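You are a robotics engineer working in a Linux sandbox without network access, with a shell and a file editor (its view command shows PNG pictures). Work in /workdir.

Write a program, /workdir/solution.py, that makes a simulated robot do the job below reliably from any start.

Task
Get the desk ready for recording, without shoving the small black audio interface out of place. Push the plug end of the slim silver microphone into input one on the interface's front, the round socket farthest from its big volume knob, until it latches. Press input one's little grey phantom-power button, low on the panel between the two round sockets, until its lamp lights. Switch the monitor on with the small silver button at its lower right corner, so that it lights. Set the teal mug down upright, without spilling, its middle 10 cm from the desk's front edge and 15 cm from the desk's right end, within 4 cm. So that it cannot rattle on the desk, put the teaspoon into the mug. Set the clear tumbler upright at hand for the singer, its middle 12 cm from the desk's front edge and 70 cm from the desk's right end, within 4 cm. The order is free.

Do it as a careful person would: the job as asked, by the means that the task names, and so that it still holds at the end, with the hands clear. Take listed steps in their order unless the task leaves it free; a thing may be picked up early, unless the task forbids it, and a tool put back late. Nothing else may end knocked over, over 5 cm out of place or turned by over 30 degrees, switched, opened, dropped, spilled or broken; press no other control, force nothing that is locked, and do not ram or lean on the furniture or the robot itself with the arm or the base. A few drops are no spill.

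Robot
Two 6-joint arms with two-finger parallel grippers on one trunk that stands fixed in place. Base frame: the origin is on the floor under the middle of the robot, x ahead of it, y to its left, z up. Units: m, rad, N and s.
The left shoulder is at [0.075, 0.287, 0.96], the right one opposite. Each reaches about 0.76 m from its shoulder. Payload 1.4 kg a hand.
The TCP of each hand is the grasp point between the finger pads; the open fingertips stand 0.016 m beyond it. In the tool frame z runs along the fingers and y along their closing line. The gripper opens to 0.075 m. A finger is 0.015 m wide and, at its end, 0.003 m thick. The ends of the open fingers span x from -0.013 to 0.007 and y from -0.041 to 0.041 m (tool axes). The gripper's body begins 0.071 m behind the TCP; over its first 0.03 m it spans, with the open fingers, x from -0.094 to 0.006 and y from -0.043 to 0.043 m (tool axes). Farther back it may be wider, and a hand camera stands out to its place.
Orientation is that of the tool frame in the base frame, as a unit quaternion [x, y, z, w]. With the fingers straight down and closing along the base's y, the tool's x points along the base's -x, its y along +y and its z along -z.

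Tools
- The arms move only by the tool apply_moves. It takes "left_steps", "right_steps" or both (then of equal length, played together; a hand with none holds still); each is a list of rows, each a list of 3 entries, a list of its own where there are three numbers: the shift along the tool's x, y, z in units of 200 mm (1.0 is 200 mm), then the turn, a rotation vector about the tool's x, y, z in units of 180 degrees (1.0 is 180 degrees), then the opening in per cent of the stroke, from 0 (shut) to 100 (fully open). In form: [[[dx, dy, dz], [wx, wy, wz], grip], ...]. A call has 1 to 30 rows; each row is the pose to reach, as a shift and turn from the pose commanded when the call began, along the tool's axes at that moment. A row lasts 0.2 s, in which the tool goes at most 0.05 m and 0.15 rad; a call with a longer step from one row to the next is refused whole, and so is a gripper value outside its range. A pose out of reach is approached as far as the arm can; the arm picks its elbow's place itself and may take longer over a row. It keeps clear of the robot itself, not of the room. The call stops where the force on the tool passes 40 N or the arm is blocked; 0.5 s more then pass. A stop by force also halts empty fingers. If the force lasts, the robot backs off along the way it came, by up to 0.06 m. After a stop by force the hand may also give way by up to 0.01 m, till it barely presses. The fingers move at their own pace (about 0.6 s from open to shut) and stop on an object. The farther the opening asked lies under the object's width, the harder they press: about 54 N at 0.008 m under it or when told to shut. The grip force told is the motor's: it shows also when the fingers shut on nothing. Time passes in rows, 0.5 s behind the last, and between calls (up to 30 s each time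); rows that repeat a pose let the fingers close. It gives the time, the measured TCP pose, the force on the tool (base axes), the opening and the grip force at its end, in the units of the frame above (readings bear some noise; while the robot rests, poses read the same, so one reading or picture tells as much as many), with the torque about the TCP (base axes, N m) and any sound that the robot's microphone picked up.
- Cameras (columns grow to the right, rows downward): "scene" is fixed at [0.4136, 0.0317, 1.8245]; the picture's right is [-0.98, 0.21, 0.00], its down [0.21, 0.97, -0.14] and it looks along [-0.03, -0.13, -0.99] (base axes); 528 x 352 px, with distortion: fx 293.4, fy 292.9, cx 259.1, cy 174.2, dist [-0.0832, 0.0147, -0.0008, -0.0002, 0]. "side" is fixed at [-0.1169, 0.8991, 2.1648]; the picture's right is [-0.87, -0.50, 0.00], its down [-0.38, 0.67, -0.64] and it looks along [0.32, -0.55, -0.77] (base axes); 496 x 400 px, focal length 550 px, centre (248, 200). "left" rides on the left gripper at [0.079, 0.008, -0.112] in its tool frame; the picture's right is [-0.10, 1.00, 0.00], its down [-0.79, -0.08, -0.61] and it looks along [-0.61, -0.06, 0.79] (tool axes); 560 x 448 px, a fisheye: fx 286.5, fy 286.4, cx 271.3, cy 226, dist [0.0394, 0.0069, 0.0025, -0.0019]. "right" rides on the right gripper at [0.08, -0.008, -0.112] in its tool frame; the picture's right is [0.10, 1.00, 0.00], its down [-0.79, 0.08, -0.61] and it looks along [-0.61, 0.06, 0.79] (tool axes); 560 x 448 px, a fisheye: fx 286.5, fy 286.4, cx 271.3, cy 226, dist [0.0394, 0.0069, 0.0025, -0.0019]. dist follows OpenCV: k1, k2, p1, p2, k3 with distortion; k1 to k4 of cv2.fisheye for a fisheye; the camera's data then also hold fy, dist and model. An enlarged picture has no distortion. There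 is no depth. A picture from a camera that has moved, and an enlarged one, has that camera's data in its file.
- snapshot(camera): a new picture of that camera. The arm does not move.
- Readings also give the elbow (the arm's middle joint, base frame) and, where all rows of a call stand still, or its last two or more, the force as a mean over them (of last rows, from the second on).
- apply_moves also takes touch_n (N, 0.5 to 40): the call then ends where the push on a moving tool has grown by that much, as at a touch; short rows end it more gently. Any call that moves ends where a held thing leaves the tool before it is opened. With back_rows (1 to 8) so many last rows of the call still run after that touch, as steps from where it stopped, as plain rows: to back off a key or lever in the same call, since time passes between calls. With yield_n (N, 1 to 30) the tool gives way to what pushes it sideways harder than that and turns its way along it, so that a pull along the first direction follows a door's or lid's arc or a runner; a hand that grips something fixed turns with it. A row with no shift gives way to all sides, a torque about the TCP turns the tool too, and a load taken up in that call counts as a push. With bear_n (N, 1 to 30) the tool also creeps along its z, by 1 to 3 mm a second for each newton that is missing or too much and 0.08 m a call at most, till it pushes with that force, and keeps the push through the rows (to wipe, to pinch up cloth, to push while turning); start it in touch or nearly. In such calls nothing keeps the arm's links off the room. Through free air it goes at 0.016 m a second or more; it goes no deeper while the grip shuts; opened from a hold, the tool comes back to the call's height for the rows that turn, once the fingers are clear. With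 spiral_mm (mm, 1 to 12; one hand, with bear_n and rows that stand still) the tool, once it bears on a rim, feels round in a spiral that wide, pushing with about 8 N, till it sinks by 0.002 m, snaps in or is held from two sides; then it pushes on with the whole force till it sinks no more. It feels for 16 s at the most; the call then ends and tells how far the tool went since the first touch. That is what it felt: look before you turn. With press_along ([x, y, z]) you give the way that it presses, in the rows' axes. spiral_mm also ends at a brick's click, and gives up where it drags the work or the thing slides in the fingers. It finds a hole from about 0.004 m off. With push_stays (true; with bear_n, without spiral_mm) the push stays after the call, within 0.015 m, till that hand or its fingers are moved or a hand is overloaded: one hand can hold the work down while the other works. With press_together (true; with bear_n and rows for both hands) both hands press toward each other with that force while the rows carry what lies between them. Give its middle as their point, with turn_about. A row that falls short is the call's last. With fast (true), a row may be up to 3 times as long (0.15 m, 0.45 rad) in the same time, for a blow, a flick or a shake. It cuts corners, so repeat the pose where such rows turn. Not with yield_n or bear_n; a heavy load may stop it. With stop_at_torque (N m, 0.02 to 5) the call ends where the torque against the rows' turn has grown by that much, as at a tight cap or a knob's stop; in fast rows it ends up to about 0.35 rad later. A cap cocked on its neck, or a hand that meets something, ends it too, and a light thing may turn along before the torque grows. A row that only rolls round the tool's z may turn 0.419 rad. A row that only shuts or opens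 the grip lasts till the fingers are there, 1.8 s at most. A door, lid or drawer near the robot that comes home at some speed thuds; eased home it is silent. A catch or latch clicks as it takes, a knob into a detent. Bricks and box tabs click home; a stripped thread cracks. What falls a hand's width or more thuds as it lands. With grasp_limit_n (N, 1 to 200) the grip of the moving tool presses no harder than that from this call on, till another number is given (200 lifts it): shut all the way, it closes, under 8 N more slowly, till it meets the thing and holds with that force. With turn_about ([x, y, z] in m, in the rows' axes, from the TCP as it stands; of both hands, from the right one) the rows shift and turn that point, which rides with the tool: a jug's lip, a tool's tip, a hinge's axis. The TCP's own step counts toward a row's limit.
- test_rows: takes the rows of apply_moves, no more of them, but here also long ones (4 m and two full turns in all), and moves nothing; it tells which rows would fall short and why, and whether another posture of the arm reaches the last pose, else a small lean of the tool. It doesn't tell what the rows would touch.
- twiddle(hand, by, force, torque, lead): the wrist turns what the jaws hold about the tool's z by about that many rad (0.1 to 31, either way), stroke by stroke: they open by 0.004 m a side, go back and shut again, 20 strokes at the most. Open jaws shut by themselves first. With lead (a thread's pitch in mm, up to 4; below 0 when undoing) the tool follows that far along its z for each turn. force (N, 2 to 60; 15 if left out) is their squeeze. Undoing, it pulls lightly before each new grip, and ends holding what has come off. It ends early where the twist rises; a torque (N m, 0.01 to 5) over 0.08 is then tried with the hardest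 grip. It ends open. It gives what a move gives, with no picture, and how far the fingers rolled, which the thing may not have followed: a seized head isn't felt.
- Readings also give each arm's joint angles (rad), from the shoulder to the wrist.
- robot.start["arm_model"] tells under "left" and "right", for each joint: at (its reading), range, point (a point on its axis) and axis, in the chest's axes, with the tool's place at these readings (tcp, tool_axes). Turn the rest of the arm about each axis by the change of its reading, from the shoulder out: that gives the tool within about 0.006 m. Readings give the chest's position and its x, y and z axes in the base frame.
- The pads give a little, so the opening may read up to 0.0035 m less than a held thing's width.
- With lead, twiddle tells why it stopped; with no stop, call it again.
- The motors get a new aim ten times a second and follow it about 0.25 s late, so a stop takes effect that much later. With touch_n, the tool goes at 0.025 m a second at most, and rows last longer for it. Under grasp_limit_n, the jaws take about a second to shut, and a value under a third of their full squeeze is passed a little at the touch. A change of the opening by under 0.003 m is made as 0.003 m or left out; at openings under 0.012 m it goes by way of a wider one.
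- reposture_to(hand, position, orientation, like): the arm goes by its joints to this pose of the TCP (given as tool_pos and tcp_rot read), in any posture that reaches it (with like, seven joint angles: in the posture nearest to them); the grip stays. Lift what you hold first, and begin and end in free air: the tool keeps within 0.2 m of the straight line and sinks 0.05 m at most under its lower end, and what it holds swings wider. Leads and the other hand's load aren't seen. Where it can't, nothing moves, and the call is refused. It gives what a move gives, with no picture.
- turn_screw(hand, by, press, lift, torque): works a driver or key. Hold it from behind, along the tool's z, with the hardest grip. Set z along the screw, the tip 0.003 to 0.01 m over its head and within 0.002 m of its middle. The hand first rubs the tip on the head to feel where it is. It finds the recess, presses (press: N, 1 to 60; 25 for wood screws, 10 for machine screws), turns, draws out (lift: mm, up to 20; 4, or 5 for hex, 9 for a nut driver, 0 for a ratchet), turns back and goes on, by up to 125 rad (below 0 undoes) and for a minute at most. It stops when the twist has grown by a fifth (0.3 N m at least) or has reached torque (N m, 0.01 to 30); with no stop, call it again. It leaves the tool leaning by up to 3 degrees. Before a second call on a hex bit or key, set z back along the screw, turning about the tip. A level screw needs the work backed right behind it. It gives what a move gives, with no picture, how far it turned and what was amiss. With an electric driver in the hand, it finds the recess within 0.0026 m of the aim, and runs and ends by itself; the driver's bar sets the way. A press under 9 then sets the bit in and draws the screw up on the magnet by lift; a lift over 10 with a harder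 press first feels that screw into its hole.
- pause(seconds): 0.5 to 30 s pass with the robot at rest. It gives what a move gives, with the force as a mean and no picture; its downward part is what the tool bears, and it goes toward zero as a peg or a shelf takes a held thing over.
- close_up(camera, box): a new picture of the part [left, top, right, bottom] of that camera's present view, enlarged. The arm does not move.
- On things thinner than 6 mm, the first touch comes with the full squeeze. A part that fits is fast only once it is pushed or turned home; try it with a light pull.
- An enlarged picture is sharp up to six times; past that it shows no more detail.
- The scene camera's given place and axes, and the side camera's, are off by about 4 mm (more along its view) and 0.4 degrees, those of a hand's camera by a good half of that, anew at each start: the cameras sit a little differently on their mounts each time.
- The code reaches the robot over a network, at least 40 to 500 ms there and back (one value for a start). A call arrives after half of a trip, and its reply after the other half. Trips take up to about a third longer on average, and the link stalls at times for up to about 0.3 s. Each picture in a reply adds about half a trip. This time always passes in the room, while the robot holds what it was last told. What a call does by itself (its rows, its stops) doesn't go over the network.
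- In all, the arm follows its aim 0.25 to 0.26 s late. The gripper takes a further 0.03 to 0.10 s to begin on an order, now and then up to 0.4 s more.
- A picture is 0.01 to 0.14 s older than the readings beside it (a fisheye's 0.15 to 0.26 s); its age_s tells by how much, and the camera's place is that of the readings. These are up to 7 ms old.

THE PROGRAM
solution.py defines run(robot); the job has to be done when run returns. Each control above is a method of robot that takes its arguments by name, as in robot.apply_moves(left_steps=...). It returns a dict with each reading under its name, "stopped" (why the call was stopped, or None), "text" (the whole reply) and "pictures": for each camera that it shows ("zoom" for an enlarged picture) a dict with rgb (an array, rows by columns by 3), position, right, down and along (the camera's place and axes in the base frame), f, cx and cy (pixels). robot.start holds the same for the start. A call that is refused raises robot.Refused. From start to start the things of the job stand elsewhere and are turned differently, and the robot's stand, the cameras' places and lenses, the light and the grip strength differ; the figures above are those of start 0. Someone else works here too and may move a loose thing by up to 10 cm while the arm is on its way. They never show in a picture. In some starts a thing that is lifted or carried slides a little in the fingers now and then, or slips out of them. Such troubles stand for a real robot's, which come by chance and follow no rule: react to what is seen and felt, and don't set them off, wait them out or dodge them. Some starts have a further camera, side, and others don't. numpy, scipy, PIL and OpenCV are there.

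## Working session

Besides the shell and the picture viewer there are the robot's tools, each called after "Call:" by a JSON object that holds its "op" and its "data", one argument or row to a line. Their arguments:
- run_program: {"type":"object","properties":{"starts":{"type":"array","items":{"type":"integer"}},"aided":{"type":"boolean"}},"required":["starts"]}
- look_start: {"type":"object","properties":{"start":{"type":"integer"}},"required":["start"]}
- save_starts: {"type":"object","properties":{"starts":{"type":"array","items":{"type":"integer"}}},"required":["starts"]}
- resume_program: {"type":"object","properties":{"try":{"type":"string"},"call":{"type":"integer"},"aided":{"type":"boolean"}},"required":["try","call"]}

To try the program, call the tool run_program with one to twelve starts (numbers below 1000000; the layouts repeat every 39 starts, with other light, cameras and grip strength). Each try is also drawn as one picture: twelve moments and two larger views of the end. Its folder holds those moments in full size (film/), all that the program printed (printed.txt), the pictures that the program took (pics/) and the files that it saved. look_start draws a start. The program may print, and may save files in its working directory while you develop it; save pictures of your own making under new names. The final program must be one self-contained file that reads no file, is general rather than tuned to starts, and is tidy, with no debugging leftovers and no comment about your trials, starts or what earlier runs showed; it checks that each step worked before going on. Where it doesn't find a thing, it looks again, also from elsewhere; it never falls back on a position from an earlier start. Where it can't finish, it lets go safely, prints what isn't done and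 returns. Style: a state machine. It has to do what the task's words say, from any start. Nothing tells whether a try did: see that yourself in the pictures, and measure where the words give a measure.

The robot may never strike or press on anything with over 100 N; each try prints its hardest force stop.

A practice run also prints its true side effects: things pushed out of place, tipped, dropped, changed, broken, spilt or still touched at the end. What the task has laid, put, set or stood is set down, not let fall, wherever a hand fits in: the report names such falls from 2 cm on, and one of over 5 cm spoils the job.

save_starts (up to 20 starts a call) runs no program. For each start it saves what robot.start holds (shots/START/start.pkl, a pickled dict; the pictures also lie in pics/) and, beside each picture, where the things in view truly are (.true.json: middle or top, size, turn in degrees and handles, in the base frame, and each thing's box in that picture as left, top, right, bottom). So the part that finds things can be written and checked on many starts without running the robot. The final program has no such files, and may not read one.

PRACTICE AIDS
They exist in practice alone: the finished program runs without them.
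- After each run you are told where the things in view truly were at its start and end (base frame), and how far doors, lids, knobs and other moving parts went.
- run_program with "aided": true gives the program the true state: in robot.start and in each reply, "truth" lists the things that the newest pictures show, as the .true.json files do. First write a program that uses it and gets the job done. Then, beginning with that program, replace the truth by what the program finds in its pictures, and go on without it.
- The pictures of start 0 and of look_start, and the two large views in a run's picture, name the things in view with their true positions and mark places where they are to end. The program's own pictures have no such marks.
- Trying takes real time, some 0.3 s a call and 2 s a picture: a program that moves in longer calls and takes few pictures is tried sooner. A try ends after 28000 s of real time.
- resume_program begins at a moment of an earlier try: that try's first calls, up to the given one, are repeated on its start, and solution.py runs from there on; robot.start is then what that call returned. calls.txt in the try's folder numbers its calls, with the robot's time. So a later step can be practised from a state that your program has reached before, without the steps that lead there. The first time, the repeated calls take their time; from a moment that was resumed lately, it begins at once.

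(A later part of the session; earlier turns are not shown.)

```bash
cd /workdir; cat src/60_buttons.py; cat src/65_plugging.py
```

```text
# ---------------------------------------------------------------- buttons

PHANTOM_OPENING = 0.055

# The rows of a finger's stroke: its gap to the button (mm) and its push (N).
STROKE_IN = ((2, 0), (1.2, 0), (0.6, 0), (0.1, 0.1), (-0.3, 0.2), (-0.5, 0.3), (-1, 1.3), (-1.4, 2.2), (-1.9, 3.2))
STROKE_DEEPER = ((-2.4, 4), (-2.9, 4.7))


class Fingering:
    """How a hand meets a face's button: its turn, the point of it that touches (in tool axes),
    and the least gap at which it is clear of the face's other controls and can still see it."""

    def __init__(self, face, R, tip, standoff):
        self.face, self.R, self.tip, self.standoff = face, R, np.asarray(tip, float), standoff

    def at(self, pose, gap):
        """The tool's pose with that point so far before the button of a face at a pose."""
        return Pose(pose(self.face.button + gap * EZ) - self.R @ self.tip, self.R)


def look_at_face(rig, arm, face, pose, reach=25, spread=0.15, play=0.05):
    picture = rig.close_up(arm.side, pose(np.array(face.middle) / 1000), face.extent + reach / 2000)
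    return face.find(picture, pose, reach, spread, play), picture


def stroke(arm, fingering, pose, rows):
    """Take the finger through these gaps and pushes, and hold it at the last."""
    button, inward, aims = pose(fingering.face.button), -pose.R[:, 2], []
    for gap, force in rows:
        q = arm.solve(fingering.at(pose, gap / 1000))
        aims.append(arm.within_range(q + arm.free_lead + arm.chain.give(q, force * inward, button)))
    arm.pressing = True
    arm.play(aims + aims[-1:] * 2)
    note("press", force, (pose.inverse()(arm.pose(fingering.tip)) - fingering.face.button) * 1e3, tr("box"))


def press(rig, arm, fingering, pose):
    """Line the finger up before a button by sight, press it home and draw straight back.

    A button that lingers at its click may switch twice. So the finger touches it gently, but then presses
    in one go and leaves briskly.
    """
    face, tip, standoff = fingering.face, fingering.tip, fingering.standoff
    arm.step_to(fingering.at(pose, standoff + 0.012))
    pose = look_at_face(rig, arm, face, pose, 12, 0.07)[0]
    inward = -pose.R[:, 2]
    arm.line_up(fingering.at(pose, standoff), inward, tip, 0.002)
    pose = look_at_face(rig, arm, face, pose, 10, 0.07)[0]
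    note("gap", (pose.inverse()(arm.pose(tip)) - face.button) * 1e3)
    if np.linalg.norm(arm.miss(fingering.at(pose, standoff), tip, inward)) > 0.001:
        arm.line_up(fingering.at(pose, standoff), inward, tip, 0.001)
    nearing = [(gap, 0) for gap in np.arange(1000 * standoff - 2.5, 4, -2.5)]
    try:
        stroke(arm, fingering, pose, [*nearing, *STROKE_IN])
        if "click" not in rig.heard:
            stroke(arm, fingering, pose, STROKE_DEEPER)
    finally:
        arm.draw_back(fingering.at(pose, standoff + 0.015), brisk=True)
        note("out", (pose.inverse()(arm.pose(tip)) - face.button) * 1e3)


def plan_phantom(desk, arm):
    """A fingering, a pose to look from, and one to come from that keeps clear of the hand on the lid; or None.

    The open hand lies on its side and presses with its lower finger, which passes under the gain knob.
    Where the robot's body is in the way, it points more steeply until it is near the panel.
    """
    panel, tip = desk.panel(), [0.0015, PHANTOM_OPENING / 2 - 0.0003, TIP[2]]
    for strictly, dip, pitch, swing in product((True, False), (0, 8, 14), (70, 65), (-14, -20, -26, -8)):
        yaw = bearing(-panel.R[:, 2]) + swing * DEGREE
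        fingering, coming = (Fingering(PANEL, tool_turn(yaw, (pitch - less) * DEGREE, -90 * DEGREE), tip, 0.013)
                             for less in (0, dip))
        near = [fingering.at(panel, 0.0), fingering.at(panel, 0.035)]
        far = [coming.at(panel, 0.045).shifted(0.01 * EZ), coming.at(panel, 0.04).shifted(0.03 * EZ - 0.06 * panel.R[:, 0])]
        if arm.reaches(*near, strictly=strictly) and arm.reaches(*far, strictly=True) and all(
                desk.clearance(pose(hand_shape(PHANTOM_OPENING)), (INTERFACE,)) > 0.008 for pose in near + far):
            note("phantom", dip, pitch, swing)
            return fingering, *far
    return None


def press_phantom(rig, desk, plan):
    arm, (fingering, lookout, gate) = rig.left, plan
    arm.opening = PHANTOM_OPENING
    arm.travel(gate)
    try:
        arm.follow([lookout], speed=0.08, rest=2)
        panel, _ = look_twice(arm, lambda: look_at_face(rig, arm, PANEL, desk.panel(), 35, 0.2, 0.15), lookout.toward(gate, 0.5))
        press(rig, arm, fingering, panel)
        note("pic", rig.close_up(arm.side, panel([0.04, 0, 0]), 0.07), tr("box"))
    finally:
        arm.glide(gate, speed=0.08)


def find_bezel(rig, desk, arm):
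    """Look along the back of the desk for the monitor's lower right corner."""
    for along, height in ((0.6, 0.15), (0.6, 0.25), (0.8, 0.15), (0.4, 0.15)):
        wall = desk.corner @ Pose([0.45, along, height], turn(EZ * BEZEL.curl) @ np.c_[-EY, EZ, -EX])
        lookout = desk.corner @ Pose([0.24, along, height + 0.08], tool_turn(0, 55 * DEGREE))
        if arm.reaches(lookout):
            arm.travel(lookout)
            with suppress(Setback):
                picture = rig.close_up(arm.side, wall([[-0.15, -0.08, 0], [0.15, 0.08, 0]]))
                return BEZEL.find(picture, wall, 130, 0.3, 0.08)
    raise OutOfSight(BEZEL.name)


def monitor_fingering(desk, arm, bezel):
    """The shut fingers point at the button nearly level, so that the camera under them can see it."""
    tilted, level = (Fingering(BEZEL, tool_turn(bearing(-bezel.R[:, 2]), pitch * DEGREE), TIP, 0.028) for pitch in (84, 90))
    fingering = tilted if arm.reaches(tilted.at(bezel, -0.02)) else level
    if min(desk.hand_room(fingering.at(bezel, gap), 0.0) for gap in (0.0, 0.065)) < 0.008:
        raise Setback(f"something is in the way of {BEZEL.name}")
    return fingering


def switch_monitor_on(rig, desk):
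    """Press the monitor's button unless its lamp is lit. Gives whether the lamp is lit then."""
    arm = rig.left
    arm.opening = 0.0
    bezel = find_bezel(rig, desk, arm)
    note("bezel", (bezel.p - desk.corner.p) * 1e3)
    fingering = monitor_fingering(desk, arm, bezel)
    arm.follow([fingering.at(bezel, 0.065)], speed=0.12, rest=2)
    try:
        bezel, picture = look_twice(arm, lambda: look_at_face(rig, arm, BEZEL, bezel, 35, 0.2))
        note("bezel", (bezel.p - desk.corner.p) * 1e3)
        for _ in range(3):
            if BEZEL.lit(picture, bezel):
                break
            rig.heard = ""
            with arm.stretched():
                press(rig, arm, fingering, bezel)
            arm.step_to(fingering.at(bezel, 0.065))
            bezel, picture = look_at_face(rig, arm, BEZEL, bezel)
    finally:
        arm.glide(arm.aim.shifted(0.07 * bezel.R[:, 2] + 0.03 * EZ))
    return BEZEL.lit(picture, bezel)


# ---------------------------------------------------------------- the microphone and the interface

MIC_OPENING, CLOSE_OPENING = 0.045, 0.032
PLUG_GRIP = Pose([0.022, 0, 0.009], tool_turn(0, 35 * DEGREE))     # the tool's pose in the lying microphone's axes
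BEST_ROLL, ROLL_PLAY = 0.2, 0.33                                   # of its slot; else the fingers hide the panel
RIM, ENTERED, SEATED = -0.0025, -0.0045, -0.0122                   # gaps of the plug's end on its way home
AIMS = np.array([(-0.5, 0), (0, 0.2), (-1, 0), (-0.5, 0.6), (-0.5, -0.6), (-1.6, 0)]) / 1000        # up, left
LID_FORCE = 13.0
MOST_SINK = 0.068                                                  # of the command under the hand on the lid


def bear_on_lid(arm, panel, force=LID_FORCE):
    """Press down, and a little to the left, away from the lead that props up the interface's other end.

    Where the robot stops the arm, it presses anew and more lightly.
    """
    way, joints = -EZ - 0.13 * panel.R[:, 0], arm.joints
    sink = (arm.chain.forward(joints).p - arm.chain.forward(joints + arm.chain.give(joints, way, arm.pose(TIP))).p)[2]
    for share in (1.0, 0.78, 0.6):
        with suppress(Setback):
            note("bear", share * min(force, MOST_SINK / sink), bearing(arm.pose.R[:, 2]) / DEGREE)
            arm.lean(share * min(force, MOST_SINK / sink) * way, arm.pose(TIP))
            return
    raise Setback("the hand cannot bear on the interface's lid")


def steady_interface(rig, desk):
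    """Press on the lid with the right hand, so that the interface cannot slide.

    The hand comes from as far to the side as the arm reaches, which leaves the other hand most room.
    """
    arm, panel = rig.right, desk.panel()
    spot = panel([0.05, 0.0215, -0.056])
    turns = (tool_turn(*np.radians([yaw, 70 - 0.3 * yaw, 38])) for yaw in range(80, 35, -5))
    poses = (Pose(spot - R @ TIP, R) for R in turns)
    pose = next((pose for pose in poses if arm.reaches(pose.shifted([0.008, 0.008, 0.045]), pose)), None)
    if pose is None:
        raise NoWay("the interface is out of reach")
    arm.opening = 0.0
    arm.travel(pose.shifted(0.045 * EZ))
    arm.glide(pose.shifted(0.03 * EZ), speed=0.03, rest=2)
    arm.touch_down(0.056, 0.004)
    note("touch", (arm.pose(TIP) - spot) * 1e3)
    for force in (3, LID_FORCE):
        bear_on_lid(arm, panel, force)
    note("hold", (arm.pose(TIP) - spot) * 1e3, tr("box"))
    if arm.pose(TIP)[2] < spot[2] - 0.025:
        raise Setback("the fingers are not on the interface's lid")


def can_grip_microphone(desk, arm, mic, tool):
    hand = mic @ tool
    return (desk.hand_room(hand, MIC_OPENING, (MIC,)) > 0.008
            and arm.reaches(*(hand.shifted(rise * EZ) for rise in (0, 0.03, 0.065))))


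def ready_to_plug(desk, arm, mic):
    """Whether the arm can take the microphone from this pose straight to the socket."""
    before = plug_pose(desk.panel(), 0.03)
    way = [mic.shifted(0.015 * EZ).toward(Pose(before.p, turn(EZ * bearing(before.R[:, 0]))), share)
           for share in np.linspace(0, 1, 10)]
    return (abs(wrap(bearing(mic.R[:, 0]) - bearing(before.R[:, 0]))) < 0.8
            and can_grip_microphone(desk, arm, mic, PLUG_GRIP) and arm.reaches(*(pose @ PLUG_GRIP for pose in way))
            and all(desk.room(MIC, pose) > 0.006 and desk.hand_room(pose @ PLUG_GRIP, 0.02, (MIC,)) > 0.006 for pose in way))


def plan_shifting(rig, desk):
    """An arm, a grip and a way that lay the microphone where it is ready to be plugged in; or None."""
    mic = desk.place(MIC)
    spots = [desk.corner @ Pose([x, y, MIC.level], np.eye(3))
             for x in np.arange(0.085, 0.15, 0.01) for y in np.arange(0.56, 0.72, 0.02)]
    spots = [spot for spot in sorted(spots, key=lambda spot: flat_distance(spot.p, mic.p))
             if desk.room(MIC, spot) > 0.015 and ready_to_plug(desk, rig.left, spot.shifted(-0.01 * EX))]
    for arm, pitch, along, yaw in product((rig.left, rig.right), (10, 0, 20, 32), (0.02, 0.035, 0.0), (0.0, np.pi)):
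        tool = Pose([along, 0, 0.0105], tool_turn(yaw, pitch * DEGREE))
        if can_grip_microphone(desk, arm, mic.shifted(-0.006 * EX), tool):
            for spot in spots:
                way = can_grip_microphone(desk, arm, spot, tool) and low_way(desk, arm, MIC, tool.inverse(), mic, spot)
                if way:
                    return arm, tool, spot, way
    return None


def leant(tool, lean):
    """A grip swung about the microphone's axis, and shallower, so that the lower finger clears the desk."""
    return rolled(lean) @ tool.shifted(0.008 * abs(lean) * EZ)


def reach_for_microphone(rig, desk, arm, tool):
    """Bring the open hand just over it. Gives its pose as seen from there; its roll is noted."""
    arm.opening = MIC_OPENING
    arm.travel((desk.places[MIC] @ tool).shifted(0.065 * EZ))
    seen = look_from_hand(rig, desk, arm, MIC)
    desk.mic_roll = roll_of(seen)
    note("mic", (seen.p - desk.places[MIC].p) * 1e3, np.degrees(turn_of(seen.R)))
    return seen


def pick_microphone(rig, arm, seen, tool):
    """Grip it and lift it a little. Gives the hand's pose at the grip, and the microphone's in the tool's axes."""
    arm.step_to((Pose(seen.p, turn(EZ * bearing(seen.R[:, 0]))) @ tool).shifted(0.025 * EZ))
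    seen = look_at(rig, arm.side, MIC, seen, 0.012)
    goal = Pose(seen.p, turn(EZ * bearing(seen.R[:, 0]))) @ tool
    arm.opening = CLOSE_OPENING
    for rise in (0.012, 0.0):
        arm.step_to(goal.shifted(rise * EZ))
    note("grip", goal.inverse()(arm.pose.p) * 1e3, np.degrees(turn_of(seen.R)))
    hand = arm.pose
    arm.grip(0.0, grasp_limit_n=200)
    arm.glide(arm.aim.shifted(0.022 * EZ), speed=0.05, rest=1)
    return hand, hand.inverse() @ seen


def shift_microphone(rig, desk, plan):
    """Lay it on the planned spot; the hand leans one way to take it and the other to lay it, to roll its slot up."""
    arm, tool, spot, way = plan
    seen = reach_for_microphone(rig, desk, arm, tool)
    lean = float(np.clip(wrap(desk.mic_roll - BEST_ROLL) / 2, -0.28, 0.28))
    hand, grip = pick_microphone(rig, arm, seen, leant(tool, lean))
    try:
        look_in_hand(rig, arm, MIC, grip)
        end = spot.shifted(desk.offset) @ leant(tool, -lean)
        arm.follow([*(pose.shifted(desk.offset) for pose in way), end.shifted(0.02 * EZ)], speed=0.08, rest=1)
        hand, desk.places[MIC], desk.mic_roll = end, spot, desk.mic_roll - 2 * lean
    finally:
        if arm.holds:
            lay_down(arm, hand, CLOSE_OPENING)


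def slot_is_up(desk):
    return abs(desk.mic_roll - BEST_ROLL) < ROLL_PLAY


def plug_pose(panel, gap, aside=(0.0, 0.0)):
    """The microphone's pose with its plug's end so far before socket one, and its slot toward the latch."""
    return panel @ Pose([-aside[1], aside[0], gap], np.c_[EY, -EX, EZ]) @ MIC.END.inverse()


class Plugging:
    """Guides the held microphone into socket one; both are seen in the same pictures."""

    def __init__(self, rig, arm, panel, grip):
        self.rig, self.arm, self.panel, self.grip = rig, arm, panel, grip

    @property
    def plug(self):
        return self.arm.pose @ self.grip @ MIC.END

    @property
    def out(self):
        return self.panel.R[:, 2]

    def hand(self, gap, aside=(0.0, 0.0)):
        return plug_pose(self.panel, gap, aside) @ self.grip.inverse()

    @property
    def gap(self):
        """Between the plug's end and the panel."""
        return self.panel.inverse()(self.plug.p)[2]

    def measure(self, reach=15, spread=0.07, play=0.03):
        """Look anew at the panel and the microphone. Gives the gap."""
        points = np.vstack([self.panel([[0.095, 0, 0], [-0.02, 0.02, 0]]), self.plug([0, 0, 0.11])])
        picture = self.rig.close_up(self.arm.side, points, reach / 1200)
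        self.panel = PANEL.find(picture, self.panel, reach, spread, play)
        pose, share = MIC.held(picture, self.arm.pose @ self.grip)
        if share < MIC.least_held_share:
            raise Setback("the microphone has slipped in the hand")
        self.grip = self.arm.pose.inverse() @ pose
        note("plug", self.panel.inverse()(self.plug.p) * 1e3, np.degrees(turn_of(plug_pose(self.panel, 0).R.T @ pose.R)).round(0), share, tr("box"))
        return self.gap

    def approach(self):
        self.arm.follow([self.hand(0.032, (0.006, 0.022))], speed=0.08, rest=2)
        self.measure(30, 0.15, 0.15)
        self.arm.step_to(self.hand(0.02))
        self.measure()
        self.arm.line_up(self.hand(0.004), -self.out, self.grip(MIC.END.p), 0.002)
        self.measure()

    def enter(self):
        """Run up to places around the socket's middle until the plug sinks in under a light push."""
        drift = np.zeros(3)
        for aside in np.tile(AIMS, (3, 1)):
            goal = self.hand(RIM - 0.0005, aside)
            self.arm.run_up(goal.shifted(-drift))
            miss = self.arm.miss(goal, self.grip(MIC.END.p), self.out)
            drift += 0.4 * miss
            note("  aim", aside * 1e3, self.panel.inverse()(self.plug.p) * 1e3)
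            if np.linalg.norm(miss) < 0.0015:
                self.arm.lean(-3 * self.out, self.plug.p)
                if self.measure(20, 0.1, 0.08) < ENTERED:
                    return
                self.arm.draw_back(self.hand(0.004))
        raise Setback("the plug does not find the socket")

    def push(self, force):
        """Push along the socket's axis, turning the microphone into line about its plug's end."""
        if not self.rig.right.pressing:
            bear_on_lid(self.rig.right, self.panel)
        lined_up = Pose(self.plug.p, (plug_pose(self.panel, 0) @ MIC.END).R) @ (self.grip @ MIC.END).inverse()
        self.arm.lean(-force * self.out, self.plug.p, lined_up)

    def latch(self):
        """Push harder and harder till it snaps home, unless the interface gives way.

        A jolt that stops the arms only ends that push.
        """
        start = self.panel.p
        for force in (4, 5, 6, 7, 8, 9, 10, 12):
            with suppress(Setback):
                self.push(force)
            note("push", force)
            if "snap" in self.rig.heard or not SEATED < self.measure(20, 0.1, 0.08) < ENTERED:
                break
            note("slid", (start - self.panel.p) @ self.out * 1e3)
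            if (start - self.panel.p) @ self.out > 0.014:
                break
        self.arm.relax()
        if "snap" not in self.rig.heard:
            self.push(-3)
            home = self.measure() < SEATED
            self.arm.relax()
            if not home:
                raise Setback("the plug has not latched")

    def back_out(self):
        if self.arm.pressing:
            self.arm.relax()
        if self.gap < 0.01:
            self.arm.draw_back(self.arm.pose.shifted((0.025 - self.gap) * self.out), speed=0.03)


def plug_microphone(rig, desk):
    arm = rig.left
    seen = reach_for_microphone(rig, desk, arm, PLUG_GRIP)
    if not slot_is_up(desk):
        raise Setback("the microphone has rolled")
    hand, grip = pick_microphone(rig, arm, seen, PLUG_GRIP)
    plugging, rig.heard = Plugging(rig, arm, desk.panel(), grip), ""
    try:
        plugging.grip = look_in_hand(rig, arm, MIC, grip)
        plugging.approach()
        plugging.enter()
        plugging.latch()
    except Setback:
        if "snap" not in rig.heard:
            if arm.holds:
                plugging.back_out()
                arm.follow([hand.shifted(0.02 * EZ)], speed=0.08, rest=1)
                lay_down(arm, hand, CLOSE_OPENING)
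            raise
    desk.places[MIC] = plug_pose(desk.panel(), SEATED)
    arm.grip(CLOSE_OPENING)
    arm.glide(arm.aim.shifted(0.035 * EZ + 0.005 * plugging.out), speed=0.05, rest=1)
    note("pic", rig.close_up(arm.side, plugging.panel([0.03, 0, 0.02]), 0.07), tr("mic"), tr("box"))
```

```bash
cd /workdir; cat src/20_arm.py
```

```text
# ---------------------------------------------------------------- arms

JOINTS = [0, 1, 3, 4, 5, 6]
STIFFNESS = np.array([80.0, 80.0, 80.0, 10.0, 10.0, 10.0])       # N m / rad
FRICTION_LAG = np.array([3.0, 13.0, 8.0, 6.0, 6.0, 4.0]) * 1e-3  # rad a sliding joint trails by
LEAST_BEND, STRETCHED_BEND = 0.58, 0.2            # of the elbow; near straight, its friction reads as a large force
LEEWAY_STEP, MOST_LEEWAY = 0.008, 0.024           # by which plans may cut into the margins kept for errors
STROKE = 0.075
ROW_TIME = 0.2
TRAVEL_HEIGHT = DESK_HEIGHT + 0.15                # over all that stands on the desk's front part
TIP = np.array([0.0, 0.0, 0.016])                 # middle of the shut fingers' ends, in tool axes

# Points on the outside of one finger (y from its inner face) and of the rest of the hand, in tool axes.
BLADE = np.array([[5, 3, 16], [-5, 3, 16], [5, 5, 3], [-16, 5, 3], [5, 8, -9], [-28, 8, -9], [5, 15, -33],
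                  [-22, 15, -33], [-50, 10, -33], [5, 30, -65], [-30, 30, -65], [-70, 10, -50], [-94, 10, -65]]) / 1000
HOUSING = np.array([[x, side * y, z] for side in (-1, 1) for x, y, z in (
    (10, 43, -75), (-44, 43, -75), (-97, 43, -75), (10, 15, -75), (-97, 15, -75), (-98, 20, -120),
    (30, 8, -130), (55, 8, -130), (78, 20, -130), (90, 20, -115), (104, 20, -133),
    (-14, 20, -160), (-76, 20, -160), (-5, 40, -210), (-105, 40, -200), (-44, 62, -200))]) / 1000
BODY_MARGIN = np.interp(HOUSING[:, 2], (-0.2, -0.11, -0.075), (0.014, 0.017, 0.034))


class Setback(Exception):
    """A step did not work out; the state machine decides what comes next."""


class NoWay(Setback):
    """No plan was found within the present margins."""


class OutOfSight(Setback):
    """A picture does not show what was sought in it."""

    def __init__(self, name):
        super().__init__(f"{name} is not in sight")


def hand_shape(opening):
    finger = BLADE + [0, opening / 2, 0]
    return np.vstack([finger, finger * [1, -1, 1], HOUSING])


class Chain:
    """Forward and inverse kinematics of one arm."""

    def __init__(self, model, chest):
        self.rest = np.array(model["at"])[JOINTS]
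        self.low, self.high = np.array(model["range"])[JOINTS].T
        self.low[2] = max(self.low[2], LEAST_BEND)
        self.points = chest(np.array(model["point"])[JOINTS])
        self.axes = unit(np.array(model["axis"])[JOINTS]) @ chest.R.T
        self.tool = chest @ Pose(model["tcp"], squared_up(np.array(model["tool_axes"]).T))
        self.base = self.points[0]

    def links(self, q):
        """The tool's pose, and a point on and the direction of each joint's axis."""
        R, t, points, axes = np.eye(3), np.zeros(3), [], []
        for point, axis, angle in zip(self.points, self.axes, q - self.rest):
            points.append(R @ point + t)
            axes.append(R @ axis)
            R = R @ turn(axis * angle)
            t = points[-1] - R @ point
        return Pose(t, R) @ self.tool, np.array(points), np.array(axes)

    def forward(self, q):
        return self.links(q)[0]

    def give(self, q, force, at):
        """How far the joints' aims must lead for the tool to push with force at a point."""
        _, points, axes = self.links(q)
        return np.cross(axes, at - points) @ force / STIFFNESS

    def nearest(self, pose, seed=None, margin=0.0, lever=0.2):
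        """The joint angles that come nearest to a pose, and by how much they miss it; lever (m) weighs the turn."""
        if seed is None:
            swing = (bearing(pose.p - self.base) - bearing(self.tool.p - self.base)) * self.axes[0, 2]
            seed = np.array([self.rest[0] + swing, 0.6, 1.5, 0.5, 1.57, 0.0])
        low, high = self.low + margin, self.high - margin
        q = np.clip(seed, low, high)
        for _ in range(40):
            tool, points, axes = self.links(q)
            miss = np.r_[pose.p - tool.p, lever * turn_of(pose.R @ tool.R.T)]
            jac = np.vstack([np.cross(axes, tool.p - points).T, lever * axes.T])
            for _ in range(2):
                step = np.linalg.solve(jac.T @ jac + 1e-5 * np.eye(6), jac.T @ miss)
                jac[:, ((q <= low) & (step < 0)) | ((q >= high) & (step > 0))] = 0
            if np.abs(step).max() < 2e-5:
                break
            q = np.clip(q + step * min(1.0, 0.4 / np.abs(step).max()), low, high)
        return q, np.linalg.norm(miss)

    def solve(self, pose, seed=None, margin=0.0):
        """Joint angles for a pose, or None where the arm cannot take it."""
        q, miss = self.nearest(pose, seed, margin)
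        return q if miss < 0.001 else None


class Arm:
    """One arm. It keeps track of the commanded pose, which the soft joints trail."""

    def __init__(self, rig, side):
        self.rig, self.side = rig, side
        self.sign = 1.0 if side == "left" else -1.0
        start = rig.reply
        chest = Pose(start["chest position"], squared_up(np.array(start["chest axes"]).T))
        self.chain = Chain(start["arm_model"][side], chest)
        self.aim = self.pose
        self.opening = self.width
        self.sliding = np.zeros(6)          # the way each joint last slid
        self.free_lead = np.zeros(6)        # the joints' lead when the hand last hung free
        self.way_in = np.zeros(6)           # how far each joint goes in a run-up
        self.pressing = False
        self.mount = self.pose.inverse() @ Picture(start["pictures"][side]).pose
        self.rest_pose = Pose([0.0, self.sign * 0.62, 1.0], tool_turn(self.sign * 120 * DEGREE, 0))

    def reading(self, name):
        return self.rig.reply[f"{self.side}_{name}"]

    @property
    def pose(self):
        return Pose(self.reading("tool_pos"), Rotation.from_quat(self.reading("tcp_rot")).as_matrix())

    @property
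    def width(self):
        return float(self.reading("gripper_width"))

    @property
    def holds(self):
        """Whether the fingers were told to shut and have something between them."""
        return self.opening == 0 and self.width > 0.0009

    @property
    def joints(self):
        read = np.array(self.reading("joint angles"))[JOINTS]
        solved = self.chain.solve(self.pose, read)
        return read if solved is None or np.abs(solved - read).max() > 0.02 else solved

    def outward(self, point):
        """The direction from the shoulder to a point, as an angle."""
        return bearing(point - self.chain.base)

    def meets_body(self, pose, leeway):
        """Whether the hand would come too near the shoulder, or the slab that bears both arms."""
        x, y, z = (pose(HOUSING) - self.chain.base).T
        shoulder = x ** 2 + y ** 2 + np.maximum(z - 0.06, 0) ** 2 < 0.08 ** 2
        beyond = np.array([x - 0.10 + leeway, self.sign * y - 0.13, z + 0.059])
        return bool(np.any(shoulder | (np.linalg.norm(np.maximum(beyond, 0), axis=0) < BODY_MARGIN)))

    def reaches(self, *poses, strictly=False):
        """Whether the arm can take all these poses with some room left in every joint."""
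        q, leeway = None, min(self.rig.leeway, 0.0) if strictly else self.rig.leeway
        for pose in poses:
            q = None if self.meets_body(pose, leeway) else self.chain.solve(pose, q, margin=0.075 - 3 * leeway)
            if q is None:
                return False
        return True

    def solve(self, pose, seed=None):
        q = self.chain.solve(pose, self.joints if seed is None else seed)
        if q is None:
            q = self.chain.solve(pose)
        if q is None:
            raise Setback(f"the {self.side} arm cannot reach {np.round(pose.p, 2)}")
        return q

    def aimed_joints(self):
        return self.chain.nearest(self.aim, self.joints)[0]

    def lead(self):
        """How far the joints' aims lie ahead of the joints."""
        return self.aimed_joints() - self.joints

    def hanging_lead(self):
        """The present lead, which must not come from touching something unawares."""
        lead = self.lead()
        if not self.pressing and np.any(np.abs(lead) > FRICTION_LAG + 0.045):
            raise Setback(f"the {self.side} hand has run into something")
        return lead

    def within_range(self, q):
        """The pose of the joint angles nearest to these that the arm can take."""
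        return self.chain.forward(np.clip(q, self.chain.low + 0.003, self.chain.high - 0.003))

    def play(self, poses, **options):
        """Command one pose a row."""
        before = self.joints
        for first in range(0, len(poses), 30):
            chunk = poses[first:first + 30]
            back = self.aim.inverse()
            grip = float(np.clip(100 * self.opening / STROKE, 0, 100))
            rows = [[(step.p / 0.2).tolist(), (turn_of(step.R) / np.pi).tolist(), grip]
                    for step in (back @ pose for pose in chunk)]
            reply = self.rig.call("apply_moves", **{f"{self.side}_steps": rows}, **options)
            short = re.search(r"out of reach.*?row (\d+)", reply["text"])
            self.aim = chunk[int(short[1]) - 1 if short else -1]
            if reply["stopped"]:
                for arm in self.rig.arms.values():
                    arm.aim, arm.pressing = arm.pose, False
            if short:
                self.rig.leeway = max(self.rig.leeway - LEEWAY_STEP, -LEEWAY_STEP)
            if reply["stopped"] or short:
                self.sliding = np.zeros(6)
                raise Setback(f"the {self.side} arm stopped early: {reply['stopped'] or 'out of reach'}")
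        moved = self.joints - before
        self.sliding = np.where(np.abs(moved) > 0.003, np.sign(moved), self.sliding)

    def glide(self, *path, speed=0.15, spin=0.55, rest=0):
        """Straight lines from the commanded pose through these, easing in and out."""
        bend = min(self.joints[2], self.chain.nearest(path[-1], self.joints)[0][2])
        path, speed = [self.aim, *path], speed * np.clip(bend / LEAST_BEND, 0.4, 1.0) ** 2
        times = [max(d / speed, a / spin) for d, a in (u.gap(v) for u, v in zip(path, path[1:]))]
        clock = np.r_[0.0, np.cumsum(np.maximum(times, 1e-6))]
        ramp = 2 if clock[-1] > 3 * ROW_TIME else 0
        pace = np.convolve(np.ones(int(np.ceil(clock[-1] / ROW_TIME))), np.ones(ramp + 1))
        poses = []
        for place in np.interp(np.cumsum(pace) / pace.sum() * clock[-1], clock, np.arange(len(path))):
            i = min(int(place), len(path) - 2)
            poses.append(path[i].toward(path[i + 1], place - i))
        self.play(poses + poses[-1:] * rest)

    def joint_path(self, start, end):
        count = int(np.abs(end - start).max() / 0.08) + 1
        return [self.within_range(start + (end - start) * (i + 1) / count) for i in range(count)]

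    def aim_joints(self, q, **pace):
        self.glide(*self.joint_path(self.aimed_joints(), q), **pace)

    def column(self, q, rise):
        """Joint angles on the way straight up; the wrist gives where it cannot keep its turn."""
        start, way = self.chain.forward(q), [q]
        for height in np.linspace(0, rise, int(rise / 0.02) + 2)[1:]:
            way.append(self.chain.nearest(start.shifted(height * EZ), way[-1], margin=0.01, lever=0.04)[0])
        return way

    def travel(self, goal, load=np.zeros((0, 3)), speed=0.22):
        """Straight up, across above the things on the desk, and straight down; load is points in tool axes."""
        shape = np.vstack([hand_shape(self.opening), load])
        ends = self.aimed_joints(), self.solve(goal, self.chain.nearest(goal)[0])
        rises = [TRAVEL_HEIGHT - self.chain.forward(q)(shape)[:, 2].min() for q in ends]
        for extra in np.arange(0, 0.13, 0.03):
            up, down = (self.column(q, max(rise + extra, 0)) for q, rise in zip(ends, rises))
            across = self.joint_path(up[-1], down[-1])
            if all(pose(shape)[:, 2].min() > TRAVEL_HEIGHT - 0.01 and not self.meets_body(pose, self.rig.leeway)
                   for pose in across):
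                break
        if rises[0] + extra > 0:
            self.glide(*map(self.chain.forward, up), speed=min(speed, 0.15))
        self.glide(*across, speed=speed)
        self.glide(*map(self.chain.forward, down[::-1]), speed=min(speed, 0.15), rest=1)

    def follow(self, path, **pace):
        """Take the hand itself along a path: the present lead, which bears any load, is kept."""
        q, lead, aims = self.joints, self.hanging_lead(), []
        for pose in path:
            q = self.solve(pose, q)
            aims.append(self.within_range(q + lead))
        self.glide(*aims, **pace)

    def step_to(self, pose, speed=0.05, lead=None, brisk=False):
        """A short, exact move: the lead is kept, but for the friction of the joints that turn round."""
        q = self.joints
        target = self.solve(pose, q)
        way = np.where(np.abs(target - q) > 0.002, np.sign(target - q), self.sliding)
        lead = (self.hanging_lead() if lead is None else lead) + (way - self.sliding) * FRICTION_LAG
        if brisk:
            self.play([self.within_range(q + share * (target - q) + lead) for share in (0.5, 0.85, 1, 1)])
        else:
            self.glide(self.within_range(q + lead), self.within_range(target + lead), speed=speed, spin=0.4, rest=1)
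        self.sliding = way

    def run_up(self, pose):
        """Come to a pose with all joints sliding, so that friction errs alike each time."""
        aim = self.solve(pose) + self.free_lead
        self.glide(self.within_range(aim - self.way_in), speed=0.06, rest=1)
        self.play([self.within_range(aim - self.way_in * max(1 - row / 7, 0)) for row in range(1, 9)])
        self.sliding = np.sign(self.way_in)

    def miss(self, pose, point, way):
        """How far a point of the tool lies from its place at a pose, sideways to a direction."""
        off = self.pose(point) - pose(point)
        return off - way * (off @ way)

    def line_up(self, pose, way, point, tolerance):
        """Run up to a pose in free air, from which the hand is to go on along a way, till a point of it is in line."""
        q = self.solve(pose)
        onward = self.solve(pose.shifted(0.01 * way), q) - q
        self.way_in = np.where(onward < 0, -1, 1) * np.maximum(np.abs(onward), 0.012 + 2 * FRICTION_LAG)
        self.free_lead = self.hanging_lead()
        for gain in (1.0, 0.7, 0.6, 0.5, 0.5, 0.5):
            self.run_up(pose)
            self.free_lead += gain * (self.hanging_lead() - self.free_lead)
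            note("  line", (self.pose(point) - pose(point)) * 1e3)
            if np.linalg.norm(self.miss(pose, point, way)) < tolerance:
                break

    def poise(self):
        """Note the lead that the hand needs while it touches nothing."""
        self.free_lead = self.lead()

    def lean(self, force, at, pose=None, speed=0.04):
        """Aim the joints past a pose, or past where they are, so that the tool pushes with force at a point."""
        q = self.joints if pose is None else self.solve(pose)
        self.pressing = bool(np.any(force))
        self.aim_joints(q + self.free_lead + self.chain.give(self.joints, force, at), speed=speed, spin=0.25, rest=2)

    def relax(self):
        self.lean(np.zeros(3), self.pose.p)

    def draw_back(self, pose, **pace):
        """Stop pushing, after a run-up, and go straight to a pose in free air."""
        self.pressing, self.sliding = False, np.sign(self.way_in)
        self.step_to(pose, lead=self.free_lead, **pace)

    def touch_down(self, depth, step=0.003):
        """Sink until the hand stays behind its command, as it does on something solid."""
        start, height = self.aim, self.pose.p[2]
        self.poise()
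        for sunk in np.arange(step, depth + step, step):
            self.glide(start.shifted(-sunk * EZ), speed=0.03, rest=1)
            if self.pose.p[2] - (height - sunk) > 0.004:
                return
        raise Setback(f"the {self.side} hand felt nothing under it")

    @contextmanager
    def stretched(self):
        """Let the elbow go nearly straight for a while."""
        self.chain.low[2] = STRETCHED_BEND
        try:
            yield
        finally:
            self.chain.low[2] = LEAST_BEND

    def grip(self, opening, **options):
        self.opening = opening
        self.play([self.aim] * 2, **options)

    def park(self):
        """Wait beside the desk, out of the cameras' way, with the commanded pose known anew."""
        if self.aim.gap(self.rest_pose)[0] > 0.001:
            self.opening = max(self.opening, 0.02)
            self.travel(self.rest_pose)
            self.settle_at(self.rest_pose)

    def settle_at(self, pose):
        orientation = Rotation.from_matrix(pose.R).as_quat()
        self.rig.call("reposture_to", hand=self.side, position=pose.p.tolist(), orientation=orientation.tolist())
        self.aim = pose


class Rig:
    """The robot: its last readings, what it has heard, both arms and the cameras."""

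    def __init__(self, robot):
        self.robot, self.reply, self.heard, self.leeway = robot, robot.start, "", 0.0
        self.scene_error = np.zeros(3)      # of the scene camera's stated place, as the hands find it
        self.left, self.right = Arm(self, "left"), Arm(self, "right")
        self.arms = {"left": self.left, "right": self.right}

    def call(self, name, **arguments):
        try:
            reply = getattr(self.robot, name)(**arguments)
        except self.robot.Refused as refusal:
            raise Setback(f"{name} was refused: {refusal}") from None
        if "left_tool_pos" in reply:
            self.reply = reply
        self.heard += f"{reply.get('heard', '')} "
        return reply

    def lens(self, camera):
        """A camera as it stands now, for working out where things will show."""
        lens = Picture(self.robot.start["pictures"][camera])
        if camera in self.arms:
            lens.pose = self.arms[camera].pose @ self.arms[camera].mount
        elif camera == "scene":
            lens.pose = lens.pose.shifted(self.scene_error)
        return lens

    def _picture(self, camera, data):
        return Picture(data, self.lens(camera).pose.p)

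    def snapshot(self, camera):
        return self._picture(camera, self.call("snapshot", camera=camera)["pictures"][camera])

    def close_up(self, camera, points, radius=0.0):
        """An enlarged picture that takes in these points and so much room around them."""
        lens = self.lens(camera)
        around = np.vstack([lens.pose.R.T[:2], -lens.pose.R.T[:2]]) * radius
        pixels = lens.pixel(np.reshape(points, (-1, 1, 3)) + around).reshape(-1, 2)
        low, high = np.maximum(pixels.min(0), 0), np.minimum(pixels.max(0), lens.size)
        if np.any(high - low < 8):
            raise Setback(f"the {camera} camera does not cover {np.round(np.mean(np.atleast_2d(points), 0), 2)}")
        box = [int(v) for v in np.r_[np.floor(low), np.ceil(high)]]
        return self._picture(camera, self.call("close_up", camera=camera, box=box)["pictures"]["zoom"])
```

```bash
cd /workdir; cat src/80_job.py src/90_run.py src/55_spoon.py
```

```text
# ---------------------------------------------------------------- the job

MOST_TRIES = 8                                    # at any one part of the job
MOST_SETBACKS = 30


class Job:
    """The state machine. Each state is a method that gives the next state; a Setback leads to recover."""

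    def __init__(self, robot):
        self.rig, self.desk = Rig(robot), Desk()
        self.tries = Counter()
        self.missing = []
        self.phantom_on = self.monitor_on = False

    def run(self):
        state, setbacks = self.prepare, 0
        while state is not None:
            note("==", state.__name__)
            try:
                state = state()
            except Setback as setback:
                if isinstance(setback, NoWay) and self.rig.leeway < MOST_LEEWAY:
                    self.rig.leeway += LEEWAY_STEP
                    continue
                print(f"{state.__name__}: {setback}")
                note("SETBACK", setback)
                setbacks += 1
                state = self.recover if setbacks < MOST_SETBACKS else self.finish

    def parts(self):
        """The parts of the job that are not done: the state that does each, and what is wanting."""
        desk = self.desk
        return [(state, wanting) for state, done, wanting in (
            (self.put_spoon_in_mug, desk.spoon_in_mug(), "the teaspoon is not in the mug"),
            (self.set_mug, desk.at_goal(MUG), "the mug is not in its place"),
            (self.switch_phantom_on, self.phantom_on, "phantom power is not switched on"),
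            (self.plug_in, desk.plugged(), "the microphone is not plugged in"),
            (self.set_tumbler, desk.at_goal(TUMBLER), "the tumbler is not in its place"),
            (self.switch_monitor_on, self.monitor_on, "the monitor is not switched on")) if not done]

    def clear_away(self):
        """Take both hands off the desk. Where one is in the other's way, it gets a second turn."""
        for arm in (self.rig.left, self.rig.right):
            with suppress(Setback):
                if arm.pressing:
                    arm.relax()
                    arm.glide(arm.aim.shifted(0.04 * EZ), speed=0.06)
                arm.park()
        for arm in self.rig.arms.values():
            arm.park()

    def make_room(self, possible, why):
        found = plan_making_room(self.rig, self.desk, possible)
        if found is None:
            raise NoWay(why)
        self.clear_away()
        move_vessel(self.rig, self.desk, *found)

    def microphone_ready(self):
        return slot_is_up(self.desk) and ready_to_plug(self.desk, self.rig.left, self.desk.place(MIC))

    # The states that look and decide.

    def prepare(self):
        for arm in self.rig.arms.values():
            arm.settle_at(arm.pose)
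        for arm in self.rig.arms.values():
            arm.park()
            calibrate(self.rig, arm)
        return self.look

    def look(self):
        """With the hands out of the way, find the interface and everything that is still loose."""
        desk = self.desk
        self.clear_away()
        realign(self.rig, desk)
        things = [INTERFACE, MUG, TUMBLER] + [SPOON] * (not desk.spoon_in_mug()) + [MIC] * (not desk.plugged())
        self.missing = survey(desk, things, fixed_views(self.rig))
        if desk.spoon_in_mug() and (MUG in self.missing or flat_distance(desk.place(SPOON).p, desk.place(MUG).p) > 0.04):
            self.missing.append(SPOON)
        return self.search if self.missing else self.choose

    def look_past_hand(self):
        """Find the microphone anew while the right hand stays on the interface's lid."""
        self.rig.left.park()
        realign(self.rig, self.desk)
        return self.look if survey(self.desk, [MIC, TUMBLER], fixed_views(self.rig)) else self.choose

    def search(self):
        """Look with the hands' cameras for what the fixed ones do not show."""
        rig, desk = self.rig, self.desk
        if SPOON in self.missing and MUG in desk.places and look_into_mug(rig, desk):
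            self.missing.remove(SPOON)
        if self.missing and self.tries[self.search] < MOST_TRIES:
            self.tries[self.search] += 1
            self.clear_away()
            self.missing = survey(desk, self.missing, hand_views(rig))
        self.clear_away()
        if desk.corner is None:
            raise Setback("the desk's edges are not in sight")
        return self.choose

    def choose(self):
        for state, _ in self.parts():
            if self.tries[state] < MOST_TRIES:
                if self.rig.right.pressing and state not in (self.switch_phantom_on, self.plug_in):
                    return self.look
                self.tries[state] += 1
                return state
        return self.finish

    def recover(self):
        for arm in self.rig.arms.values():
            if arm.holds:
                let_go(arm)
        self.tries[self.recover] += self.rig.right.pressing
        steadied = self.rig.right.pressing and not self.desk.plugged() and self.tries[self.recover] % 4
        return self.look_past_hand if steadied else self.look

    # The states that do the parts of the job.

    def put_spoon_in_mug(self):
        rig, desk = self.rig, self.desk
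        plan = plan_dipping(rig, desk)
        if plan:
            dip_spoon(rig, desk, plan)
            return self.check_spoon
        plan = not dipping_grip(desk, rig.right, desk.place(SPOON)) and plan_turning(rig, desk)
        if plan:
            turn_spoon(rig, desk, plan)
        else:
            self.make_room(lambda then: plan_dipping(rig, then) or plan_turning(rig, then),
                           "the hands cannot get at the teaspoon")
        return self.look

    def check_spoon(self):
        if not look_into_mug(self.rig, self.desk):
            raise Setback("the teaspoon is not seen in the mug")
        return self.look

    def set_vessel(self, vessel):
        rig, desk = self.rig, self.desk
        plan = plan_move(rig, desk, vessel, desk.goal(vessel))
        if plan:
            move_vessel(rig, desk, vessel, plan)
        else:
            self.make_room(lambda then: plan_move(rig, then, vessel, desk.goal(vessel)),
                           f"there is no way to take {vessel.name} to its place")

    def set_mug(self):
        self.set_vessel(MUG)
        return self.check_spoon if self.desk.spoon_in_mug() else self.look

    def set_tumbler(self):
        self.set_vessel(TUMBLER)
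        return self.look

    def fetch_microphone(self):
        """Bring the microphone to where the left hand can take it straight to the socket."""
        rig, desk = self.rig, self.desk
        plan = plan_shifting(rig, desk)
        if plan is None:
            self.make_room(lambda then: plan_shifting(rig, then) or (
                slot_is_up(desk) and ready_to_plug(then, rig.left, then.place(MIC))),
                           "the hands cannot get at the microphone")
            return self.look
        if plan[0] is rig.right:
            self.clear_away()
        shift_microphone(rig, desk, plan)
        return self.look_past_hand if rig.right.pressing else self.look

    def switch_phantom_on(self):
        """Press the button while the microphone is not yet in the hand's way. Each click switches it over."""
        rig, desk = self.rig, self.desk
        if self.tries[self.switch_phantom_on] < 4 and not desk.plugged() and not self.microphone_ready():
            return self.fetch_microphone
        plan = plan_phantom(desk, rig.left)
        if plan is None:
            self.make_room(lambda then: plan_phantom(then, rig.left), "the hand cannot get at the phantom-power button")
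            return self.look
        if not rig.right.pressing:
            steady_interface(rig, desk)
        rig.heard = ""
        try:
            press_phantom(rig, desk, plan)
        finally:
            self.phantom_on = rig.heard.count("click") % 2 == 1
        return self.choose

    def plug_in(self):
        if not self.microphone_ready():
            return self.fetch_microphone
        if not self.rig.right.pressing:
            steady_interface(self.rig, self.desk)
        plug_microphone(self.rig, self.desk)
        return self.look

    def switch_monitor_on(self):
        self.monitor_on = switch_monitor_on(self.rig, self.desk)
        return self.look

    def finish(self):
        for arm in self.rig.arms.values():
            with suppress(Setback):
                if arm.holds:
                    let_go(arm)
        with suppress(Setback):
            self.clear_away()
        wanting = [text for _, text in self.parts()]
        print("Not done: " + "; ".join(wanting) + "." if wanting else "The desk is ready for recording.")
        return None


def run(robot):
    Job(robot).run()


# ---------------------------------------------------------------- the teaspoon, pinched across its handle

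SPOON_SLOPE = 66 * DEGREE


def handle_grip(along, yaw, pitch, lean):
    """The tool's pose in the spoon's axes, with the fingers' ends on the desk astride the handle."""
    R = turn(EX * lean * DEGREE) @ tool_turn(yaw, pitch * DEGREE)
    tool = Pose(SPOON.spine(along) - R @ TIP, R)
    return tool.shifted(R[:, 2] * -(tool(hand_shape(PINCH_OPENING))[:, 2].min() + SPOON.level) / R[2, 2])


def can_pinch(desk, arm, spoon, tool):
    pose = spoon @ tool
    ends = pose([[x, y, TIP[2]] for x in (-0.005, 0.005) for y in (-0.016, 0.016)])
    return (desk.margin(ends) > 0.012 and desk.hand_room(pose, PINCH_OPENING, (SPOON,)) > 0.012
            and arm.reaches(pose, pose.shifted(0.035 * EZ), pose.shifted(0.07 * EZ)))


def dipping_grip(desk, arm, spoon):
    """A grip near the handle's end, with the bowl on the camera's side, so that it can be hung into the mug."""
    for pitch, along in product((-15, -8, 0, 6), (-0.038, -0.031)):
        tool = handle_grip(along, np.pi, pitch, 0)
        if can_pinch(desk, arm, spoon, tool):
            return tool
    return None


def dipped(mug, away, rise=0.0):
    """The spoon's pose with its bowl on the mug's bottom, or so far over it, and its handle sloping up and away.

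    Its way down is slanted, so that the bowl passes the rim in the middle.
    """
    R = turn(EZ * (away + np.pi)) @ turn(EY * SPOON_SLOPE)
    tip = mug.p + (0.16 * rise - 0.015) * heading(away) + (rise - MUG.depth) * EZ
    return Pose(tip - R @ SPOON.spine(0.07), R)


def plan_dipping(rig, desk):
    """An arm, its grip, the way the handle is to point and a pose from which the mug can be seen; or None."""
    arm, mug = rig.right, desk.place(MUG)
    tool = dipping_grip(desk, arm, desk.place(SPOON))
    for swing in np.radians([0, 15, -15, 30, -30, 45, -45, 60, -60]) if tool else ():
        away = arm.outward(mug.p) + swing
        hand = dipped(mug, away) @ tool
        column = [(dipped(mug, away, rise) @ tool).shifted(-spare * heading(away))
                  for rise in (0, 0.05, 0.11) for spare in (0, 0.008)]
        if arm.reaches(*column) and desk.hand_room(hand, PINCH_OPENING, (MUG, SPOON)) > 0.01:
            for side in (0.06, -0.06):
                lookout = Pose(mug.p + 0.09 * EZ + side * hand.R[:, 1], tool_turn(away, 12 * DEGREE))
                if arm.reaches(lookout):
                    return arm, tool, away, lookout
    return None


def plan_turning(rig, desk):
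    """An arm, a grip at the spoon's middle and a pose from which the spoon can be dipped; or None."""
    spoon = desk.place(SPOON)
    tilts = sorted(product((0, -12, 12, 24, 36), (0, -9, 9, -18, 18)), key=lambda tilt: abs(tilt[0]) + 2.5 * abs(tilt[1]))
    tools = [handle_grip(along, yaw, *tilt) for tilt, along, yaw in product(tilts, (-0.012, 0.004, -0.028), (0.0, np.pi))]
    grips = [(arm, tool) for arm in (rig.right, rig.left) for tool in tools if can_pinch(desk, arm, spoon, tool)]

    def awkwardness(spot):
        return (flat_distance(spot.p, spoon.p) + 0.03 * spoon.gap(spot)[1]
                + 0.1 * max(abs(wrap(bearing(-spot.R[:, 0]) - rig.right.outward(spot.p))) - 1.0, 0))

    def suitable(spot):
        """Still good for dipping when the spoon ends a little off it."""
        return (desk.margin(spot(SPOON.posts[:, :3])) > 0.025 and desk.room(SPOON, spot) > 0.035
                and all(dipping_grip(desk, rig.right, spot.nudged(np.r_[-0.008, 0, 0, 0, 0, a])) for a in (-0.15, 0.15)))

    spots = [desk.corner @ Pose([x, y, SPOON.level], turn(EZ * yaw)) for x in (0.06, 0.09, 0.12, 0.15)
             for y in np.arange(0.10, 0.56, 0.05) for yaw in np.radians(np.arange(0, 360, 20))]
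    spots = list(islice(filter(suitable, sorted(spots, key=awkwardness)), 30 if grips else 0))
    for (arm, tool), spot in product(grips, spots):
        if can_pinch(desk, arm, spot, tool):
            return arm, tool, spot
    return None


def pick_spoon(rig, desk, arm, tool):
    """Pinch the spoon and lift it a little. Gives the hand's pose at the pinch."""
    known = desk.places[SPOON]
    arm.opening = STROKE
    arm.travel((known @ tool).shifted(0.07 * EZ))
    seen = look_from_hand(rig, desk, arm, SPOON)
    arm.step_to((upright(seen, SPOON) @ tool).shifted((seen.p[2] - known.p[2] + 0.035) * EZ), speed=0.08)
    seen = look_at(rig, arm.side, SPOON, seen, 0.012)
    level, pinched = upright(seen, SPOON), SPOON.spine(tool(TIP)[0])
    hand = level.shifted(seen(pinched) - level(pinched)) @ tool
    arm.opening = PINCH_OPENING
    arm.step_to(hand.shifted(0.016 * EZ))
    arm.step_to(hand.shifted(0.008 * EZ))
    arm.touch_down(0.024)
    note("touch", (arm.pose.p - hand.p) @ level.R * 1e3, (seen.p - known.p) * 1e3)
    arm.lean(-0.5 * EZ, arm.pose(TIP))
    arm.grip(0.0, grasp_limit_n=45)
    hand, arm.pressing = arm.pose, False
    arm.glide(arm.aim.shifted(0.022 * EZ), speed=0.04, rest=1)
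    return hand


def turn_spoon(rig, desk, plan):
    arm, tool, spot = plan
    hand = pick_spoon(rig, desk, arm, tool)
    try:
        grip = look_in_hand(rig, arm, SPOON, tool.inverse())
        way = low_way(desk, arm, SPOON, tool.inverse(), desk.places[SPOON], spot)
        if way:
            arm.follow(way, speed=0.1, rest=1)
        else:
            arm.travel((spot @ tool).shifted(0.03 * EZ), grip(SPOON.posts[:, :3]), speed=0.12)
        hand, desk.places[SPOON] = spot @ tool, spot
    finally:
        if arm.holds:
            lay_down(arm, hand, 0.018)


def dip_spoon(rig, desk, plan):
    arm, tool, away, lookout = plan
    pinch, grip = pick_spoon(rig, desk, arm, tool), tool.inverse()
    try:
        grip = look_in_hand(rig, arm, SPOON, grip)
        arm.travel(lookout, grip(SPOON.posts[:, :3]), speed=0.15)
        mug = look_twice(arm, lambda: look_at(rig, arm.side, MUG, desk.places[MUG]))
        arm.travel(dipped(mug, away, 0.11) @ grip.inverse(), grip(SPOON.posts[:, :3]), speed=0.12)
        grip = look_in_hand(rig, arm, SPOON, grip)
        for rise, speed in ((0.095, 0.05), (0.06, 0.05), (0.02, 0.05), (0.0, 0.02)):
            arm.step_to(dipped(mug, away, rise) @ grip.inverse(), speed)
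        note("dip", (arm.pose.p - (dipped(mug, away) @ grip.inverse()).p) * 1e3, (mug.p - desk.places[MUG].p) * 1e3, tr("spoon"))
        if not MUG.wall_is_bare(rig.snapshot(arm.side), mug):
            raise Setback("the teaspoon has missed the mug")
    except Setback:
        if arm.holds:
            arm.travel(pinch.shifted(0.04 * EZ), grip(SPOON.posts[:, :3]), speed=0.12)
            lay_down(arm, pinch, 0.018)
        raise
    arm.grip(0.022)
    arm.glide(arm.aim.shifted(0.04 * EZ - 0.02 * arm.aim.R[:, 2]), speed=0.05)


def look_into_mug(rig, desk):
    """Whether the spoon stands in the mug; its place is noted or forgotten."""
    arm, mug = rig.right, desk.place(MUG)
    desk.places.pop(SPOON, None)
    for swing in (0.0, 0.8, -0.8):
        with suppress(Setback):
            look_down_on(arm, mug.p + 0.10 * EZ, swing)
            picture = rig.close_up(arm.side, mug.p, 0.085)
            away = MUG.spoon_lean(picture, MUG.find(picture, mug, 0.035, 1))
            note("in mug", away, tr("spoon"))
            if away is not None:
                desk.places[SPOON] = dipped(mug, away)
                return True
    return False
```

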